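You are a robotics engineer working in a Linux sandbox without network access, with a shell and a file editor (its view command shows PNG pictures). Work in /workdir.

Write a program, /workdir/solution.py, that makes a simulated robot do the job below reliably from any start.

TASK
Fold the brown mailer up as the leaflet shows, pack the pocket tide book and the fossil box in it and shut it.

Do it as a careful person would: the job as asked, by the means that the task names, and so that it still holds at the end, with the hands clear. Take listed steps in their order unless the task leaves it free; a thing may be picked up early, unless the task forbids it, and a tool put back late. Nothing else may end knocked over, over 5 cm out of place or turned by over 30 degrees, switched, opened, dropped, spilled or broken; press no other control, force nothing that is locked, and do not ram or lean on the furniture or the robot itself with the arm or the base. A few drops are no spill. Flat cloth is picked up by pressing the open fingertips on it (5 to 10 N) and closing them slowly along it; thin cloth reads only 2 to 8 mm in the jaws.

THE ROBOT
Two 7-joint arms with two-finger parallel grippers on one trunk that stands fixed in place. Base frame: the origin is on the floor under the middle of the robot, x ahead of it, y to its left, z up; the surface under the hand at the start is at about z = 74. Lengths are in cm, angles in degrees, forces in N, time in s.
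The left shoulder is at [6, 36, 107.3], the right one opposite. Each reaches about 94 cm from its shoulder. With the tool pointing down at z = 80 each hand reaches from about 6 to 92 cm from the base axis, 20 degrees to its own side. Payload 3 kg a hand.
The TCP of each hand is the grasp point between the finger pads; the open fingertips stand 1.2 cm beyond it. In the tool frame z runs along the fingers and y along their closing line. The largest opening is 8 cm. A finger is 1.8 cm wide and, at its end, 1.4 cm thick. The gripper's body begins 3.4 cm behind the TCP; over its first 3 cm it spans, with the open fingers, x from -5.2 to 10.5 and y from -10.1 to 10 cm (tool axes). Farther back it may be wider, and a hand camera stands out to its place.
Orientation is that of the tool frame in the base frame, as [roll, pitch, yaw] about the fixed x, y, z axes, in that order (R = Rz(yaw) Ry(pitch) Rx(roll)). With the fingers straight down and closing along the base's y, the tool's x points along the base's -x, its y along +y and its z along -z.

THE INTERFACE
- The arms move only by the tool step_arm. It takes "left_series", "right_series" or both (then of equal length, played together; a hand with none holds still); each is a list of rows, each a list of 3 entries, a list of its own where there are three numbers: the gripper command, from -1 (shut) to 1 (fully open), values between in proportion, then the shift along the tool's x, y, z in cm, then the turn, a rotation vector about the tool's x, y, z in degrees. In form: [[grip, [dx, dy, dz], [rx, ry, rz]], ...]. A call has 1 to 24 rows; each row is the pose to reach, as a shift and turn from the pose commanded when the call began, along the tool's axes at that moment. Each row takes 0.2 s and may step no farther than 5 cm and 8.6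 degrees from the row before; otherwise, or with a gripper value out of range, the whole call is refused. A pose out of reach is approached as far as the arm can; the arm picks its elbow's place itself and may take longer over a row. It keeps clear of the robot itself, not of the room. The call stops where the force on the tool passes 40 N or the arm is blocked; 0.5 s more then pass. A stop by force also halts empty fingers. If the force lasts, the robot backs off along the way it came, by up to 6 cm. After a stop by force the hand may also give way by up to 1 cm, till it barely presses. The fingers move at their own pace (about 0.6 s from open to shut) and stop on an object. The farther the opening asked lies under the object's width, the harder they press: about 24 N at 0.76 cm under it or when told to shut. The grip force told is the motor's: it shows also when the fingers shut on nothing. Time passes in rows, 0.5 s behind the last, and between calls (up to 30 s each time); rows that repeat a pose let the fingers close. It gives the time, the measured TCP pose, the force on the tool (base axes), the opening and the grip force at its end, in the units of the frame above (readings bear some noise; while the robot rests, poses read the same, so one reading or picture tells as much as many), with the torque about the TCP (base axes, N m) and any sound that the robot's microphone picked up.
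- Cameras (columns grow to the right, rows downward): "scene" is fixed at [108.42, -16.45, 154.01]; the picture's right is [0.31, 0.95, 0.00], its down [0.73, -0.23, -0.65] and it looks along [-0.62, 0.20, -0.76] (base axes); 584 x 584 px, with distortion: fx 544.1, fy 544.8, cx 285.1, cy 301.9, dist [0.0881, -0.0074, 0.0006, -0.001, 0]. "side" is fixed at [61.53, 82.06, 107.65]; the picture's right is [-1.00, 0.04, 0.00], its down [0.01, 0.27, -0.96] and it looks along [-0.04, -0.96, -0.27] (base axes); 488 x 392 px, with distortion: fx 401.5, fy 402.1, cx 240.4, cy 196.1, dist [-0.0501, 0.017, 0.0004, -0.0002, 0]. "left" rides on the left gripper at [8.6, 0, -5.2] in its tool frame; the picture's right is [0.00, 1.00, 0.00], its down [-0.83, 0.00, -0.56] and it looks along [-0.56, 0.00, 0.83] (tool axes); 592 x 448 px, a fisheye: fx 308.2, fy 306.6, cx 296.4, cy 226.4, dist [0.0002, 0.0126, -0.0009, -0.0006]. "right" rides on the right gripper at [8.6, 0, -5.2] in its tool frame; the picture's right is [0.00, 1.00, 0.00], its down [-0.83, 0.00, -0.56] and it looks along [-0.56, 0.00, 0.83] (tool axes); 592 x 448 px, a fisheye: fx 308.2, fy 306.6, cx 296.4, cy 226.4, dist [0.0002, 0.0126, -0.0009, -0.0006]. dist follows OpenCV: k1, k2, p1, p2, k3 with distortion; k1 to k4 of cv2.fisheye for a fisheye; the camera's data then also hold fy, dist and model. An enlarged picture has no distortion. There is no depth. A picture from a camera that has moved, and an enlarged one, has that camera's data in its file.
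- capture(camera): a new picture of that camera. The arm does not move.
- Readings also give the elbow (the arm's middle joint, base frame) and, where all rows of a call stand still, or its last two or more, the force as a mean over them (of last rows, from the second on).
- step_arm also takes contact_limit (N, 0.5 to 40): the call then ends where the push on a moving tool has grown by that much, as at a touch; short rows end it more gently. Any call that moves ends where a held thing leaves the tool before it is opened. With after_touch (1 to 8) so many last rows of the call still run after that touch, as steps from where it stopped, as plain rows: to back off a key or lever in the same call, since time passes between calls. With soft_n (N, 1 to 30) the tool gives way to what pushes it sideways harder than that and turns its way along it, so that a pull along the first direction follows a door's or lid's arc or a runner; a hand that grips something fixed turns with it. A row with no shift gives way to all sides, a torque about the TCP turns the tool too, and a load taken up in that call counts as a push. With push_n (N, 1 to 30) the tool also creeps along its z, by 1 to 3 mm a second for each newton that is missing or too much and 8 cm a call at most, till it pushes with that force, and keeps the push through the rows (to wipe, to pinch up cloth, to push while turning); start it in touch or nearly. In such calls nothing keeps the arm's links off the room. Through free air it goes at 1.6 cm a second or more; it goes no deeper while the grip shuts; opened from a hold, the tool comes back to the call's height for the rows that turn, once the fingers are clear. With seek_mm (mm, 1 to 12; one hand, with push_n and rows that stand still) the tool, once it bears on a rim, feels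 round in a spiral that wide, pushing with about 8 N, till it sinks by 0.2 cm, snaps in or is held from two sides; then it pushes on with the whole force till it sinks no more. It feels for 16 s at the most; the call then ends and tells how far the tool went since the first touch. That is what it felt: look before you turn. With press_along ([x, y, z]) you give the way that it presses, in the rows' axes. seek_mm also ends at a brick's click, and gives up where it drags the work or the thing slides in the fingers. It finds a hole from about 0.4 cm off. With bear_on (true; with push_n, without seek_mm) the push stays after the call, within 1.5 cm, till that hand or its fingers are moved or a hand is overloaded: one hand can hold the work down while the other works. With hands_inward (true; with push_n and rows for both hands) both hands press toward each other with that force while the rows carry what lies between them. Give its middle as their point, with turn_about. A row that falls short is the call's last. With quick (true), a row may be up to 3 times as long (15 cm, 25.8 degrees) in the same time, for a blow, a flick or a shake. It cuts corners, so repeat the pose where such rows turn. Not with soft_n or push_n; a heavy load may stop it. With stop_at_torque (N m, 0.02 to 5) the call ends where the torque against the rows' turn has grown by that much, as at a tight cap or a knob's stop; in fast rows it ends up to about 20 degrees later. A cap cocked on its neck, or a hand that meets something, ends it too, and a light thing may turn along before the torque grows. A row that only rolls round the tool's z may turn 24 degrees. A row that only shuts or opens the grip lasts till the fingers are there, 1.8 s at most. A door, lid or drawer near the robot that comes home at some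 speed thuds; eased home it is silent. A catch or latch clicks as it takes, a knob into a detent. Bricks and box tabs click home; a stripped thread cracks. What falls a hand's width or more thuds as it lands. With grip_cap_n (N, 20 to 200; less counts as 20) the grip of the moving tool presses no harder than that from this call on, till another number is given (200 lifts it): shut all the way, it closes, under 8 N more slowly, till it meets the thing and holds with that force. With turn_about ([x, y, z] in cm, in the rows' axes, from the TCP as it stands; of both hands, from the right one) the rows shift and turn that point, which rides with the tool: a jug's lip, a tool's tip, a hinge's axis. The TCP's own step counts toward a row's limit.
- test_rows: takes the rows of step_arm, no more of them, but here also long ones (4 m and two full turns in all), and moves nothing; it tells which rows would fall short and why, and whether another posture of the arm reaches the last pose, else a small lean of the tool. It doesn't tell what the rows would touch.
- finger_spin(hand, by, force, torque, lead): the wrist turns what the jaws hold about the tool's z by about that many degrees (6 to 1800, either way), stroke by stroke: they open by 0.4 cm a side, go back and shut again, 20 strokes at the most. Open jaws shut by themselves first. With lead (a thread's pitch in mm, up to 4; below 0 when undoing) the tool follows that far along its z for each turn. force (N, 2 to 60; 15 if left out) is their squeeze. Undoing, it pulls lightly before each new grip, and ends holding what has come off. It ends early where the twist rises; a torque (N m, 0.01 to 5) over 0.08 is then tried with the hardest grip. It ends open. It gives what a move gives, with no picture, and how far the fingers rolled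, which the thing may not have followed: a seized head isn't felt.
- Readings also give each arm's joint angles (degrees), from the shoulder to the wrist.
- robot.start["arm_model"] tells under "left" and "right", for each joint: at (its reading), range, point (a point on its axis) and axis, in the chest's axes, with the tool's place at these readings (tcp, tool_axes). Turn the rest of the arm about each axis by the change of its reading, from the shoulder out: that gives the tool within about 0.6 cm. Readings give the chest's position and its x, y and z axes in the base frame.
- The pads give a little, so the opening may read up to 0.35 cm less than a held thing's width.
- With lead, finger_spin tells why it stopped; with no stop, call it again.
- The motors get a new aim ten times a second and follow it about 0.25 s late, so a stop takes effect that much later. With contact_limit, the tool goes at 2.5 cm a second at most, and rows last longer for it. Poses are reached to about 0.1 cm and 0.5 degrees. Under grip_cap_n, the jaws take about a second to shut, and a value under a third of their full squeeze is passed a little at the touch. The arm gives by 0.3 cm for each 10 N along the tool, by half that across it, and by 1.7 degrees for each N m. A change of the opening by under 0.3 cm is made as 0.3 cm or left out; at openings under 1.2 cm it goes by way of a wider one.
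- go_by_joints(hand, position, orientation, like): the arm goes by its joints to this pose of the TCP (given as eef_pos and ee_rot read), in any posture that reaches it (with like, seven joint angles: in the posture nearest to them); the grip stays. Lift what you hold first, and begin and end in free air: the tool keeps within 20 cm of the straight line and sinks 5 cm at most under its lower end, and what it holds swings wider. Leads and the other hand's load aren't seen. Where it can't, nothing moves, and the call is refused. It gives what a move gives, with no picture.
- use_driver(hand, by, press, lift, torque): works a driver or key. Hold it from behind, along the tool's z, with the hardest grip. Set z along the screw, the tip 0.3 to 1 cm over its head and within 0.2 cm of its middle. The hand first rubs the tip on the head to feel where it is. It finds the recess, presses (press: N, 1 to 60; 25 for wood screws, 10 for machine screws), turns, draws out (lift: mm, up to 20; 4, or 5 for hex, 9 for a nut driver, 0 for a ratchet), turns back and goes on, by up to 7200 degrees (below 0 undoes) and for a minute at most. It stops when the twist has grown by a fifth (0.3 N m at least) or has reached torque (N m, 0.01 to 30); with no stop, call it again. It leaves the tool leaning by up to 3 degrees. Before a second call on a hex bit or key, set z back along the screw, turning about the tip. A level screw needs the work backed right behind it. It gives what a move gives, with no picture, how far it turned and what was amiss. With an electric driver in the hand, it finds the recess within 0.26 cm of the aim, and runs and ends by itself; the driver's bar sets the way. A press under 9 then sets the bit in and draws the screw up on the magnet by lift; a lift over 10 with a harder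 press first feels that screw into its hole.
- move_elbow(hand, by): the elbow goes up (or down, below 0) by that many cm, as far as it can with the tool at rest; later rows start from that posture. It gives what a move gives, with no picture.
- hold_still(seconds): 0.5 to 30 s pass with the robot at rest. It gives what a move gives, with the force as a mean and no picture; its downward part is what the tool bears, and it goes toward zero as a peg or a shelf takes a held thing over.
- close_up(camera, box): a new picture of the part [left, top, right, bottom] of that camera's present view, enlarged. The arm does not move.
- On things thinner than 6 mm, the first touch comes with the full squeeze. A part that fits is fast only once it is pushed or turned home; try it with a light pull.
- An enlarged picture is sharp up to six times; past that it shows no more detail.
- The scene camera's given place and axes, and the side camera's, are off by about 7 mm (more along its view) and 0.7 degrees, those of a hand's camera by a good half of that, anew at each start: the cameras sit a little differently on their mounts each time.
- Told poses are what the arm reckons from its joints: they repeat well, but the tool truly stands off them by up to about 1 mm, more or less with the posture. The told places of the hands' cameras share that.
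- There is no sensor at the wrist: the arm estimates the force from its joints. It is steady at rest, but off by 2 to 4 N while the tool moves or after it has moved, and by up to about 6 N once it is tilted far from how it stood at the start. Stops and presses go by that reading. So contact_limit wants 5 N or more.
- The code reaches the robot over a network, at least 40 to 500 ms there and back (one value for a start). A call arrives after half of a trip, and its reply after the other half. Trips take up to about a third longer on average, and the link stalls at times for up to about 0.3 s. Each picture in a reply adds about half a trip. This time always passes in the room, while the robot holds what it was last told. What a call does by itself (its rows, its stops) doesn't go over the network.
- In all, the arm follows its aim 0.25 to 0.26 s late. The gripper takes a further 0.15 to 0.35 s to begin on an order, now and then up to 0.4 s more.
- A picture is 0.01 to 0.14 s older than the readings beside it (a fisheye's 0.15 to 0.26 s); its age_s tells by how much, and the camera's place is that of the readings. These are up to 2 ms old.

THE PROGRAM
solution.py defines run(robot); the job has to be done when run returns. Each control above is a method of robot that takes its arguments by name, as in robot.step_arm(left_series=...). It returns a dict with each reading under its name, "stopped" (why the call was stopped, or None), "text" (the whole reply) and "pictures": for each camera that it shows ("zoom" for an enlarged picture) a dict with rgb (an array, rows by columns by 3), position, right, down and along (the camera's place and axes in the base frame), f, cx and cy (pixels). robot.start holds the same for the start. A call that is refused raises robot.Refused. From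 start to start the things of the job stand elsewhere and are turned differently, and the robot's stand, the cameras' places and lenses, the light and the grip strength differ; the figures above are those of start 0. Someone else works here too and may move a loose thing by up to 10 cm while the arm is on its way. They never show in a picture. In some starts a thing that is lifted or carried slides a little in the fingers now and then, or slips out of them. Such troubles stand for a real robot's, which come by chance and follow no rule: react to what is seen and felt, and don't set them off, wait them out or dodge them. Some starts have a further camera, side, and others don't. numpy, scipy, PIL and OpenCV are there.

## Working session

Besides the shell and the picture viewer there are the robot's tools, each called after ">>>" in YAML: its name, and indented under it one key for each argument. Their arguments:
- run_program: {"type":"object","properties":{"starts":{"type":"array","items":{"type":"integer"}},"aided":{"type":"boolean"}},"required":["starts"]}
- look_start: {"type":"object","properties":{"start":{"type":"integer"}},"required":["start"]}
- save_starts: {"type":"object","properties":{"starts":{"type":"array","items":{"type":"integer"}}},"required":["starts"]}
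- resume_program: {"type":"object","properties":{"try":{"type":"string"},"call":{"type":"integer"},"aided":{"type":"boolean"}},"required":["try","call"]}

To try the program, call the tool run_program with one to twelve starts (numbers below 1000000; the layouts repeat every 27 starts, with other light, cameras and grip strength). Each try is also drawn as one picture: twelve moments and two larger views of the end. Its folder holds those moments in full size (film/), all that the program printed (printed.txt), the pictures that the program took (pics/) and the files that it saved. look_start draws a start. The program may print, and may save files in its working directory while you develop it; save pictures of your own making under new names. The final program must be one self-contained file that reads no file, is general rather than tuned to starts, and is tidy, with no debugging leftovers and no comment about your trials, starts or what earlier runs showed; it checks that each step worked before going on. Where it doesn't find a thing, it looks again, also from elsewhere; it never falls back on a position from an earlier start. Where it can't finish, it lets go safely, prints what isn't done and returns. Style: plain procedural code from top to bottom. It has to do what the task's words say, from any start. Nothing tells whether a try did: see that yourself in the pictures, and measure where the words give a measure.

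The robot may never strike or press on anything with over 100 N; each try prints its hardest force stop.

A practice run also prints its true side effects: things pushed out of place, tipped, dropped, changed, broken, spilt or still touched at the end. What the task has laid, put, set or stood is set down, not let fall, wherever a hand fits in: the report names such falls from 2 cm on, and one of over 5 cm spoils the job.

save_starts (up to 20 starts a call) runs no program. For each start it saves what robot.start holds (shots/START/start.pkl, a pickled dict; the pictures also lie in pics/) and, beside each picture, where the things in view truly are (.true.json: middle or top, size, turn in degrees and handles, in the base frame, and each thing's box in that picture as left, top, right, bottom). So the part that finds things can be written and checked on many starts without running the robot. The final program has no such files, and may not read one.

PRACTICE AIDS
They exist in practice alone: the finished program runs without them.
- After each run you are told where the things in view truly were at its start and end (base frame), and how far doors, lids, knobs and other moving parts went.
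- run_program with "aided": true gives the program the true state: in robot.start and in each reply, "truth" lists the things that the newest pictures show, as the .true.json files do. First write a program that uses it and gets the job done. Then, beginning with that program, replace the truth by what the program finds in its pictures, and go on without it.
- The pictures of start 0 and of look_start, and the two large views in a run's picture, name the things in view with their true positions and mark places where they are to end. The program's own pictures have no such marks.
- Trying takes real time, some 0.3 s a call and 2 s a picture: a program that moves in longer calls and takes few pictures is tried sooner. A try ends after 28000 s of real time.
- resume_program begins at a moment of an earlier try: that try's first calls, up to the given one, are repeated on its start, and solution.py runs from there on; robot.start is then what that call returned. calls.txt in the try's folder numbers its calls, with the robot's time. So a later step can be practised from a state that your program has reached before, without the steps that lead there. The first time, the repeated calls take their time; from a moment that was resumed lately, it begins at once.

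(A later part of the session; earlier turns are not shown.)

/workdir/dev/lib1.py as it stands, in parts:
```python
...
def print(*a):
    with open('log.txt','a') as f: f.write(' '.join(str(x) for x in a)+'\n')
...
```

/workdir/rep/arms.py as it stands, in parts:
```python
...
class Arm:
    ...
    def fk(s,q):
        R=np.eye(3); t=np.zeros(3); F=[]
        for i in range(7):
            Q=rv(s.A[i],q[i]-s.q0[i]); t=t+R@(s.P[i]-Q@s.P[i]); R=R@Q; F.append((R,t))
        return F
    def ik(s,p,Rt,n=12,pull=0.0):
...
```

View /workdir/tmp/m.png

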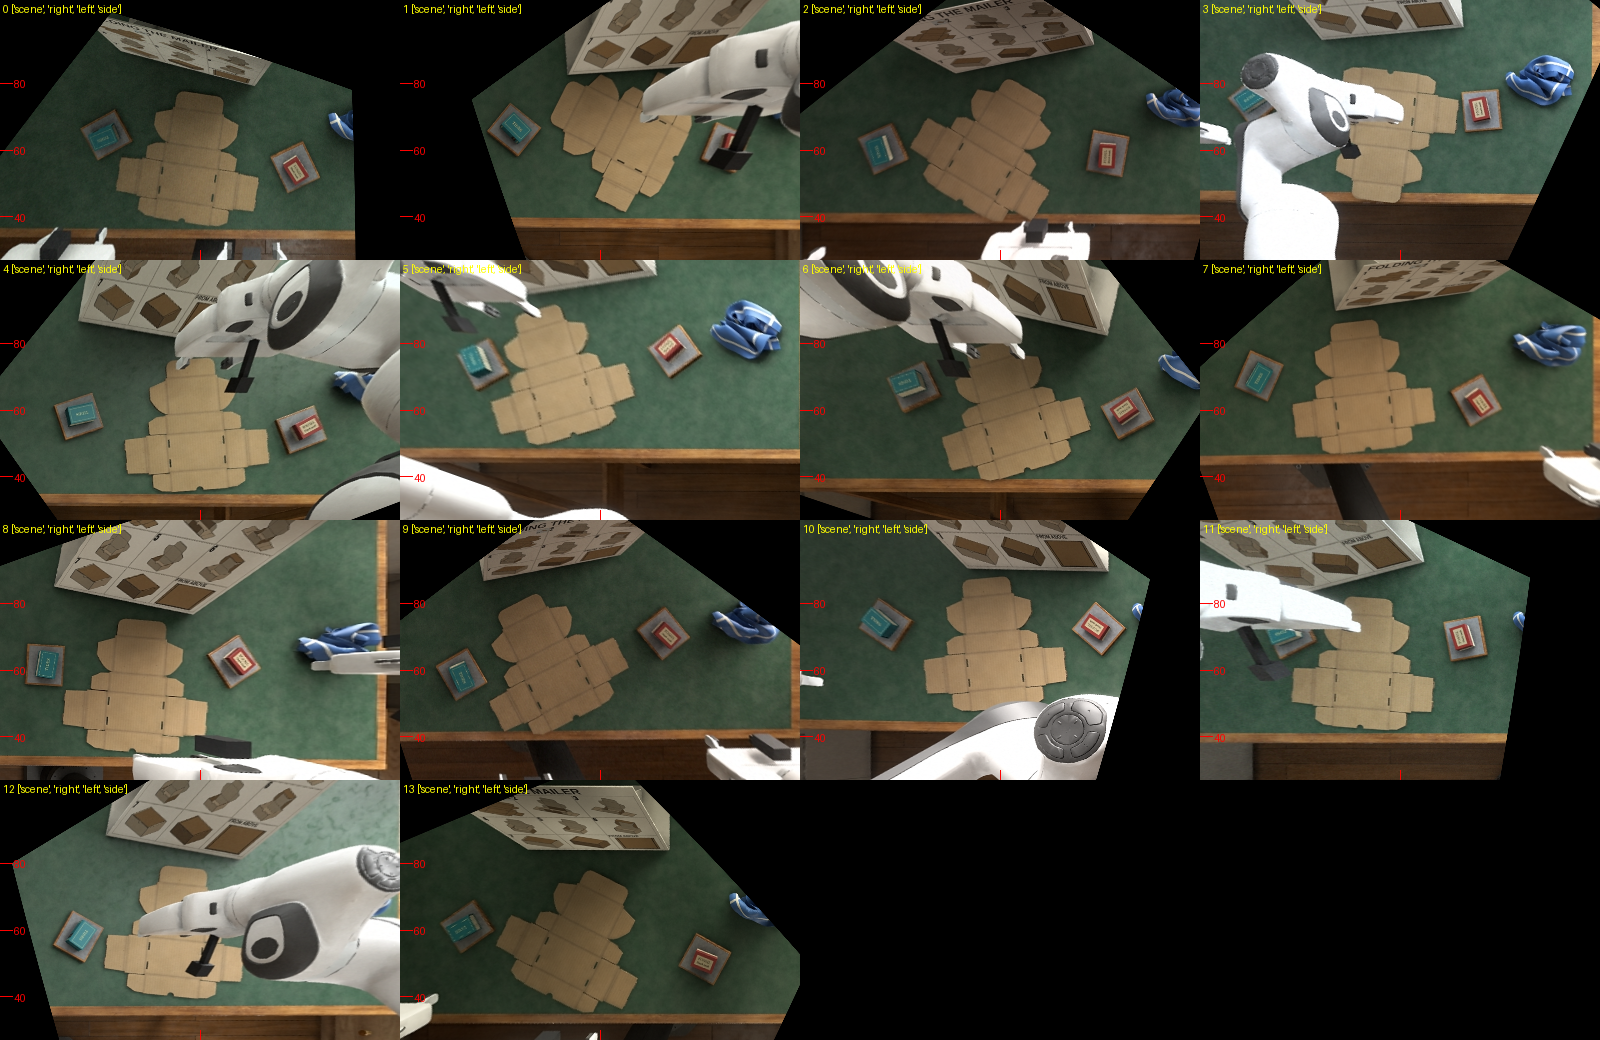

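```bash
cd /workdir && cat > tmp/reach.py <<'E'
import sys; sys.path.insert(0,'rep')
from arms import *
DOWN=np.diag([-1.,1,-1])
def elbow(a,dz):
    F=a.fk(a.q); p=F[6][0]@a.tcp+F[6][1]; R=F[6][0]@a.R
    for k in range(300):
        F=a.fk(a.q); E=F[3][0]@a.P[3]+F[3][1]
        if k==0: z0=E[2]
        if E[2]<z0+dz: break
        J=np.array([np.r_[np.cross(Rr@a.A[i],p-Rr@a.P[i]-t)/100,0.3*Rr@a.A[i]] for i,(Rr,t) in enumerate(F)]).T; n=np.linalg.svd(J)[2][-1]
        F2=a.fk(a.q+n*1e-3); n*=np.sign((F2[3][0]@a.P[3]+F2[3][1]-E)[1]*SG); a.q=a.q+n*0.03; a.ik(p,R)
    return E
for h,SG in(('left',1),('right',-1)):
 for dz in(0,-6):
  for x in(40,47,55,63,72,80):
    row=[]
    for d in [(1,0),(0.7,0.7),(0,1),(-0.7,0.7),(-1,0),(-.7,-.7),(0,-1)]:
        a=Arm(h); p=np.array([x,6*SG,78.])
        if dz: E=elbow(a,dz)
        for u in np.linspace(0,1,10): a.ik(a.tcp+(p-a.tcp)*u,DOWN)
        q0=np.degrees(a.q).round(); best=-1
        for t in range(0,91,3):
            Q=Rot.from_rotvec(np.array([-d[1]*SG,d[0],0])*t,degrees=True).as_matrix(); a.lim[6]=[-9,9]; e=a.ik(p,Q@DOWN); q=np.degrees(a.q)
            if e[0]>0.1 or e[1]>0.5 or abs(q[4])>140 or q[5]<-20: break
            best=t
        row.append(best)
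    print(h,dz,x,'away,away-out,out,near-out,near,near-in,in',row,q0)
E
python3 tmp/reach.py
```

```text
left 0 40 away,away-out,out,near-out,near,near-in,in [90, 90, 75, 21, 33, 90, 90] [ 30.  21.   9. 144. -12.  15.  50.]
left 0 47 away,away-out,out,near-out,near,near-in,in [90, 90, 78, 24, 33, 90, 90] [ 27.  26.   8. 134. -10.  20.  43.]
left 0 55 away,away-out,out,near-out,near,near-in,in [69, 90, 84, 30, 39, 90, 90] [ 24.  33.   7. 120.  -8.  27.  37.]
left 0 63 away,away-out,out,near-out,near,near-in,in [45, 90, 90, 36, 42, 90, 72] [ 22.  41.   6. 104.  -7.  35.  32.]
left 0 72 away,away-out,out,near-out,near,near-in,in [21, 45, 90, 48, 51, 90, 42] [20. 54.  5. 80. -6. 46. 27.]
left 0 80 away,away-out,out,near-out,near,near-in,in [0, 3, 87, 69, 69, 90, 3] [20. 76.  4. 39. -5. 66. 23.]
left -6 40 away,away-out,out,near-out,near,near-in,in [90, 90, 69, 30, 90, 90, 90] [-24.  42.  56. 138. -68.  36.  88.]
left -6 47 away,away-out,out,near-out,near,near-in,in [90, 90, 66, 33, 72, 90, 90] [-24.  47.  55. 129. -66.  41.  79.]
left -6 55 away,away-out,out,near-out,near,near-in,in [69, 90, 63, 39, 60, 90, 90] [-22.  53.  54. 116. -63.  47.  70.]
left -6 63 away,away-out,out,near-out,near,near-in,in [45, 75, 60, 45, 57, 90, 72] [-18.  60.  52. 100. -60.  53.  61.]
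left -6 72 away,away-out,out,near-out,near,near-in,in [21, 45, 57, 54, 60, 90, 42] [-11.  69.  51.  77. -56.  60.  50.]
left -6 80 away,away-out,out,near-out,near,near-in,in [0, 3, 54, 60, 63, 90, 3] [  6.  84.  49.  35. -52.  73.  33.]
right 0 40 away,away-out,out,near-out,near,near-in,in [90, 90, 75, 21, 33, 90, 90] [ 32.  21.   8. 144. -11.  15.  50.]
right 0 47 away,away-out,out,near-out,near,near-in,in [90, 90, 78, 24, 33, 90, 90] [ 28.  26.   7. 134.  -9.  20.  42.]
right 0 55 away,away-out,out,near-out,near,near-in,in [69, 90, 84, 30, 39, 90, 90] [ 25.  33.   6. 120.  -7.  27.  36.]
right 0 63 away,away-out,out,near-out,near,near-in,in [45, 90, 90, 36, 42, 90, 72] [ 23.  41.   5. 104.  -6.  35.  31.]
right 0 72 away,away-out,out,near-out,near,near-in,in [21, 45, 90, 48, 51, 90, 42] [21. 54.  4. 80. -5. 46. 27.]
right 0 80 away,away-out,out,near-out,near,near-in,in [0, 3, 90, 69, 69, 90, 3] [21. 76.  4. 39. -4. 66. 23.]
right -6 40 away,away-out,out,near-out,near,near-in,in [90, 90, 69, 30, 90, 90, 90] [-25.  43.  57. 138. -69.  37.  88.]
right -6 47 away,away-out,out,near-out,near,near-in,in [90, 90, 66, 33, 69, 90, 90] [-25.  48.  56. 129. -67.  42.  80.]
right -6 55 away,away-out,out,near-out,near,near-in,in [69, 90, 63, 39, 60, 90, 90] [-23.  54.  55. 115. -64.  48.  70.]
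right -6 63 away,away-out,out,near-out,near,near-in,in [45, 75, 60, 45, 57, 90, 72] [-19.  61.  53. 100. -61.  53.  61.]
right -6 72 away,away-out,out,near-out,near,near-in,in [21, 45, 57, 54, 60, 90, 42] [-11.  70.  52.  77. -58.  61.  50.]
right -6 80 away,away-out,out,near-out,near,near-in,in [0, 3, 51, 60, 63, 90, 3] [  6.  85.  50.  35. -53.  73.  33.]
```

```bash
cd /workdir; ls; ls dev rep; cat dev/lib1.py; cat dev/e15.py
```

```text
__pycache__
dev
mk.sh
mont.py
pics
pr.sh
rep
runs
shots
solution.py
start0
tmp
dev:
cam.py
e1.py
e10.py
e11.py
e12.py
e13.py
e14.py
e15.py
e16.py
e2.py
e3.py
e4.py
e5.py
e6.py
e7.py
e8.py
e9.py
lib0.py
lib1.py

rep:
arms.py
go.py
sim.py
t0.py
import numpy as np, cv2, pickle
from PIL import Image
from scipy.spatial.transform import Rotation as Rot
np.set_printoptions(precision=2, suppress=True, linewidth=160)
HANDS=('left','right'); SIGN={'left':-1,'right':1}; OTHER={'left':'right','right':'left'}
ZZ=np.array([0,0,1.]); HALF=0.13
class S: pass
S.cmd={}; S.gap={}; S.last=None; S.truth={}; S.npic=0; S.ang={}
def print(*a):
    with open('log.txt','a') as f: f.write(' '.join(str(x) for x in a)+'\n')
def sd(a): return np.sin(np.radians(a))
def cd(a): return np.cos(np.radians(a))
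def turn(axis,a): return Rot.from_rotvec(np.asarray(axis,float)*a,degrees=True).as_matrix()
def rect(a,b,c,d): return [(a,c),(b,c),(b,d),(a,d)]
PANELS={'floor':(None,(0,0),(0,0),0,rect(-8.8,8.8,-5.65,5.65)),
 'front wall':('floor',(0,-5.65),(0,-1),5.7,rect(-8.4,8.4,-11.35,-5.65)),
 'back wall':('floor',(0,5.65),(0,1),5.85,rect(-8.4,8.4,5.65,11.5)),
 'lid':('back wall',(0,11.5),(0,1),10.85,rect(-7.6,7.6,11.5,22.35)),
 'tuck flap':('lid',(0,22.35),(0,1),5.1,rect(-7.1,7.1,22.35,27.45))}
for n,s in SIGN.items():
    PANELS[n+' outer wall']=('floor',(s*8.8,0),(s,0),5.85,None)
    PANELS[n+' wall top']=(n+' outer wall',(s*14.65,0),(s,0),0.7,None)
    PANELS[n+' inner wall']=(n+' wall top',(s*15.35,0),(s,0),5.65,None)
    PANELS[n+' front ear']=('front wall',(s*8.4,0),(s,0),5.1,None)
    PANELS[n+' back ear']=('back wall',(s*8.4,0),(s,0),5.1,None)
    PANELS[n+' lid wing']=('lid',(s*7.55,0),(s,0),5.05,None)
def panel_frame(name,ang):
    parent,c,out=PANELS[name][:3]
    if parent is None: return np.eye(3),np.zeros(3)
    R,t=panel_frame(parent,ang); c=np.array([*c,HALF]); Q=turn((out[1],-out[0],0),ang.get(name,0.))
    return R@Q,t+R@(c-Q@c)
def pose_of(r,h): return np.array(r[h+'_eef_pos'],float), Rot.from_euler('xyz',r[h+'_ee_rot'],degrees=True).as_matrix()
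def note(r):
    for t in r.get('truth') or []:
        S.truth[t['name']]=t
        if 'now' in t: S.ang[t['name'].replace('brown mailer ','')]=t['now']
    return r
def init(robot):
    S.robot=robot; S.last=note(robot.start)
    if 'left_eef_pos' not in S.last: S.last=robot.hold_still(seconds=0.5)
    for h in HANDS: S.cmd[h]=pose_of(S.last,h); S.gap[h]=min(8,S.last[h+'_finger_gap'])
def setframe():
    t=S.truth['brown mailer']; S.M=turn(ZZ,t['yaw']); S.C=np.array([t['centre'][0],t['centre'][1],74.0])
def loc(p): return S.M.T@(np.asarray(p,float)-S.C)
def tool(h,az,out=0,back=0):
    """camera azimuth (0 outward, -90 front, 90 back), lean outward and toward the lid"""
    s=SIGN[h]; x=np.array([s*cd(az),sd(az),0]); R=np.stack([x,np.cross(-ZZ,x),-ZZ],1)
    return turn((-back,s*out,0),1)@R
def at(p,R,gap,off=(0,0,1.2)): return np.asarray(p,float)-R@np.array(off,float),R,gap
def now(h): p,R=S.cmd[h]; return loc(p),S.M.T@R,S.gap[h]
def real(h): p,R=pose_of(S.last,h); return loc(p),S.M.T@R,S.last[h+'_finger_gap']
def lag(h): return real(h)[0]-now(h)[0]
def moved(q,d,gap=None): return q[0]+np.asarray(d,float),q[1],q[2] if gap is None else gap
def line(a,b,step=4.5,rot=8.0):
    rv=Rot.from_matrix(a[1].T@b[1]).as_rotvec(degrees=True)
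    n=max(1,int(np.ceil(max(np.linalg.norm(b[0]-a[0])/step,np.linalg.norm(rv)/rot))))
    return [(a[0]+(b[0]-a[0])*t,a[1]@turn(rv,t),b[2]) for t in np.arange(1,n+1)/n]
def route(h,*stops):
    """stops: pose or (pose, step)"""
    rows=[now(h)]
    for q in stops:
        q,step=q if len(q)==2 else (q,4.5)
        rows+=line(rows[-1],q,step)
    return rows[1:]
def play(paths,**kw):
    n=max(len(v) for v in paths.values())
    paths={h:[(S.C+S.M@p,S.M@R,g) for p,R,g in list(v)+[v[-1]]*(n-len(v))] for h,v in paths.items()}
    m=int(np.ceil(n/np.ceil(n/24)))
    for i in range(0,n,m):
        a={}
        for h,v in paths.items():
            p0,R0=S.cmd[h]
            a[h+'_series']=[[float(np.clip(g/4-1,-1,1)),(R0.T@(p-p0)).tolist(),Rot.from_matrix(R0.T@R).as_rotvec(degrees=True).tolist()] for p,R,g in v[i:i+m]]
        r=S.last=note(S.robot.step_arm(**a,**kw))
        for h,v in paths.items():
            p,R,S.gap[h]=v[i:i+m][-1]; S.cmd[h]=(p,R)
            if r['stopped'] or h+' hand out of reach' in r['text']: S.cmd[h]=pose_of(r,h)
        extra=[l for l in r['text'].split('\n') if not l.startswith(('left_','right_','clock','chest','left joints','right joints','stops so far'))]
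        if extra: print('  !!',*extra)
        if r['stopped']: break
    return r
def go(h,*stops,**kw): return play({h:route(h,*stops)},**kw)
def rep(tag,hands='lr'):
    print(f'{tag} t={S.last["clock"]:.0f}',*[f'| {h[0]} lag{lag(h).round(2)} F{(S.M.T@S.last[h+"_wrist_force"]).round(0)} g{S.last[h+"_finger_gap"]}' for h in HANDS if h[0] in hands])
SHORT={'left':'L','right':'R','front':'f','back':'b','outer':'o','inner':'i','ear':'E','flap':'','wing':'W'}
def sname(n): return ''.join(SHORT.get(w,w) for w in n.replace('brown mailer ','').replace(' wall','').replace('lid wing','wing').split())
def look(tag,cam='scene',frame=False):
    r=note(S.robot.capture(camera=cam)); p=r['pictures'][cam]
    Image.fromarray(p['rgb']).save(f'p{S.npic:02d}_{tag}.png'); S.npic+=1
    tr=r.get('truth') or []
    s=' '.join(f"{sname(t['name'])}={t['now']:.0f}" for t in sorted(tr,key=lambda t:t['name']) if 'now' in t and abs(t['now'])>0.95)
    for t in tr:
        if t['name']=='brown mailer':
            s=f"M{loc(t['centre'])} y{t['yaw']} t{t['tilt']} "+s
            if frame: setframe()
    print(f'  [{S.npic-1} {tag}]',s)
def finger_points(gap,sides=(-1,1)):
    return np.array([(a*np.interp(k,[0,3.3],[0.9,1.05]),s*(gap/2+b*np.interp(k,[0,3.3],[1.4,2.6])),1.2-k) for s in sides for a in(-1,1) for b in(0,1) for k in np.linspace(0,4.6,47)])
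def against(name,a,R,gap,overlap,along,sides=(-1,1),edge=None):
    """tool pose whose finger bears on the back of a flap standing at angle a"""
    c,out,length=PANELS[name][1:4]; edge=edge or length
    Q,t=panel_frame(name,{**S.ang,name:a}); out=np.array([*out,0.]); side=np.abs(np.cross(out,ZZ))
    P=finger_points(gap,sides)@(Q.T@R).T; tip=P[::47].mean(0); r=P@out
    shift=edge-overlap-r[::47].min(); top=P[r+shift<=edge,2].max()
    return t+Q@(np.array([*c,0.])+out*shift+side*(along-tip@side)-ZZ*top),R,gap
def sweep(h,name,keys,a0,a1,step=5,**kw):
    """keys: rows of angle, overlap, along, gap, az, out, back"""
    K=np.array(keys,float); rows=[]
    for a in np.linspace(a0,a1,int(np.ceil(abs(a1-a0)/step))+1):
        o,s,g,*e=[np.interp(a,K[:,0],k) for k in K[:,1:].T]
        q=against(name,a,tool(h,*e),g,o,s,**kw)
        rows+=line(rows[-1],q) if rows else [q]
    return rows
def lowest(R,gap): return (finger_points(gap)@R.T)[:,2].min()
def stand(p,R,gap):
    """pose with the middle of the lowest fingertip corners at p"""
    P=finger_points(gap)@R.T; return np.asarray(p,float)-P[P[:,2]<P[:,2].min()+0.02].mean(0),R,gap
def press(h,p,R,gap=8,force=19,high=4):
    q=stand(p,R,gap); go(h,moved(q,ZZ*high),(moved(q,ZZ*0.4),1.3),(moved(q,-ZZ*force/28),0.12)); rep('press',h[0])
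def lift(h,dz=8,gap=None): go(h,moved(now(h),ZZ*dz,gap))
def pry(h,c,out,r,R,top,pre=0.45,give=0.4,gap=5,watch=None,stages=(),creep=0.15):
    O=np.array([*out,0.]); side=np.sign(R[:,1]@O); off=np.array([0,side*gap/2,1.2]); P=lambda p: at(p,R,gap,off)
    p=np.array([*c,0.])+O*(r+0.7)
    go(h,P(p+ZZ*3),(P(p+ZZ*0.45),1.3),(P(p+ZZ*0.45),1.3),(P(p-ZZ*0.11),0.09))
    tip=lambda: real(h)[0]+real(h)[1]@off
    z=tip()[2]-0.03; rep(f'desk z={z:.2f}',h[0])
    go(h,P(p+ZZ*z),(P(p-O*1.0+ZZ*z),0.14))
    rep(f'edge {tip()}')
    c=tip()-O*(r+give-0.1); c[2]=HALF
    Q=lambda a,pr: P(c+(O*cd(a)+ZZ*sd(a))*(r-pr)+(ZZ*cd(a)-O*sd(a))*(z-HALF))
    n=int(max(top/4,np.radians(top)*r/0.8)); rows=route(h,(Q(0,pre),0.2))+[Q(0,pre)]
    for i,a in enumerate(np.linspace(0,top,n+1)[1:]):
        rows.append(Q(a,pre+creep*min(1,(i+1)/5)))
        if i in stages: play({h:rows}); rows=[]; rep(f'a{a:.0f}'); watch()
    play({h:rows})
    bear=lag(h)@(O*cd(top)+ZZ*sd(top)); rep(f'pried bear={bear:.2f}')
    if watch: watch()
    play({h:[Q(top,x) for x in (pre/2,-give/2,-0.8,-1.4)]})
    return bear>pre/3
FRONT=[(25,0.75,-5,8,0,10,-28),(60,1.2,-5.5,6,0,18,-20),(90,1.3,-5.5,4,0,18,-5),(120,1.2,-5.5,3,0,18,0),(170,1.2,-5.5,3,0,18,0)]
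def front_wall():
    h='left'; o='right'; w=lambda: look('w',h)
    go(h,at((-8,-11,10),tool(h,0,0,-2.5),8))
    press(o,(4,11.2,0.26),tool(o,0,24),force=22)
    pry(h,(-3,5.65),(0,-1),17,tool(h,0,0,-2.5),38,pre=0.35,give=0.35,gap=8,watch=w); w()
    if S.ang['back wall']<4: return
    look('f',h,frame=True); S.ang['back wall']=0
    f=(int(np.sign(-tool(h,0)[1,1])),)
    sw=lambda a,b: sweep(h,'front wall',FRONT,a,b,sides=f)
    q=sw(25,25)[0]; print('low',q[0][2]+lowest(*q[1:]))
    go(h,moved(q,(0,-2.5,4)),(moved(q,(0,-2.5,0)),1.5),(q,0.6)); w()
    lift(o,2.5); press(o,(4.5,5.6,0.26),tool(o,0,24),force=22,high=2.5); w()
    def seq(*s):
        for a,b in zip(s,s[1:]):
            r=play({h:sw(a,b)+sw(b,b)*2},**(dict(contact_limit=15) if b>a>110 else {})); rep(f'a{b}',h[0]); w()
            if r['stopped']: return
    seq(25,60,100,40); lift(o,2); look('f',h,frame=True)
    press(o,(4.5,10.5,0.26),tool(o,0,24),force=22,high=2)
    seq(40,100,120,135,150,165)
    go(h,sw(150,150)[0]); seq(150,130,110,90,70)
    lift(h,6)
def run(robot):
    init(robot); setframe(); front_wall()
```

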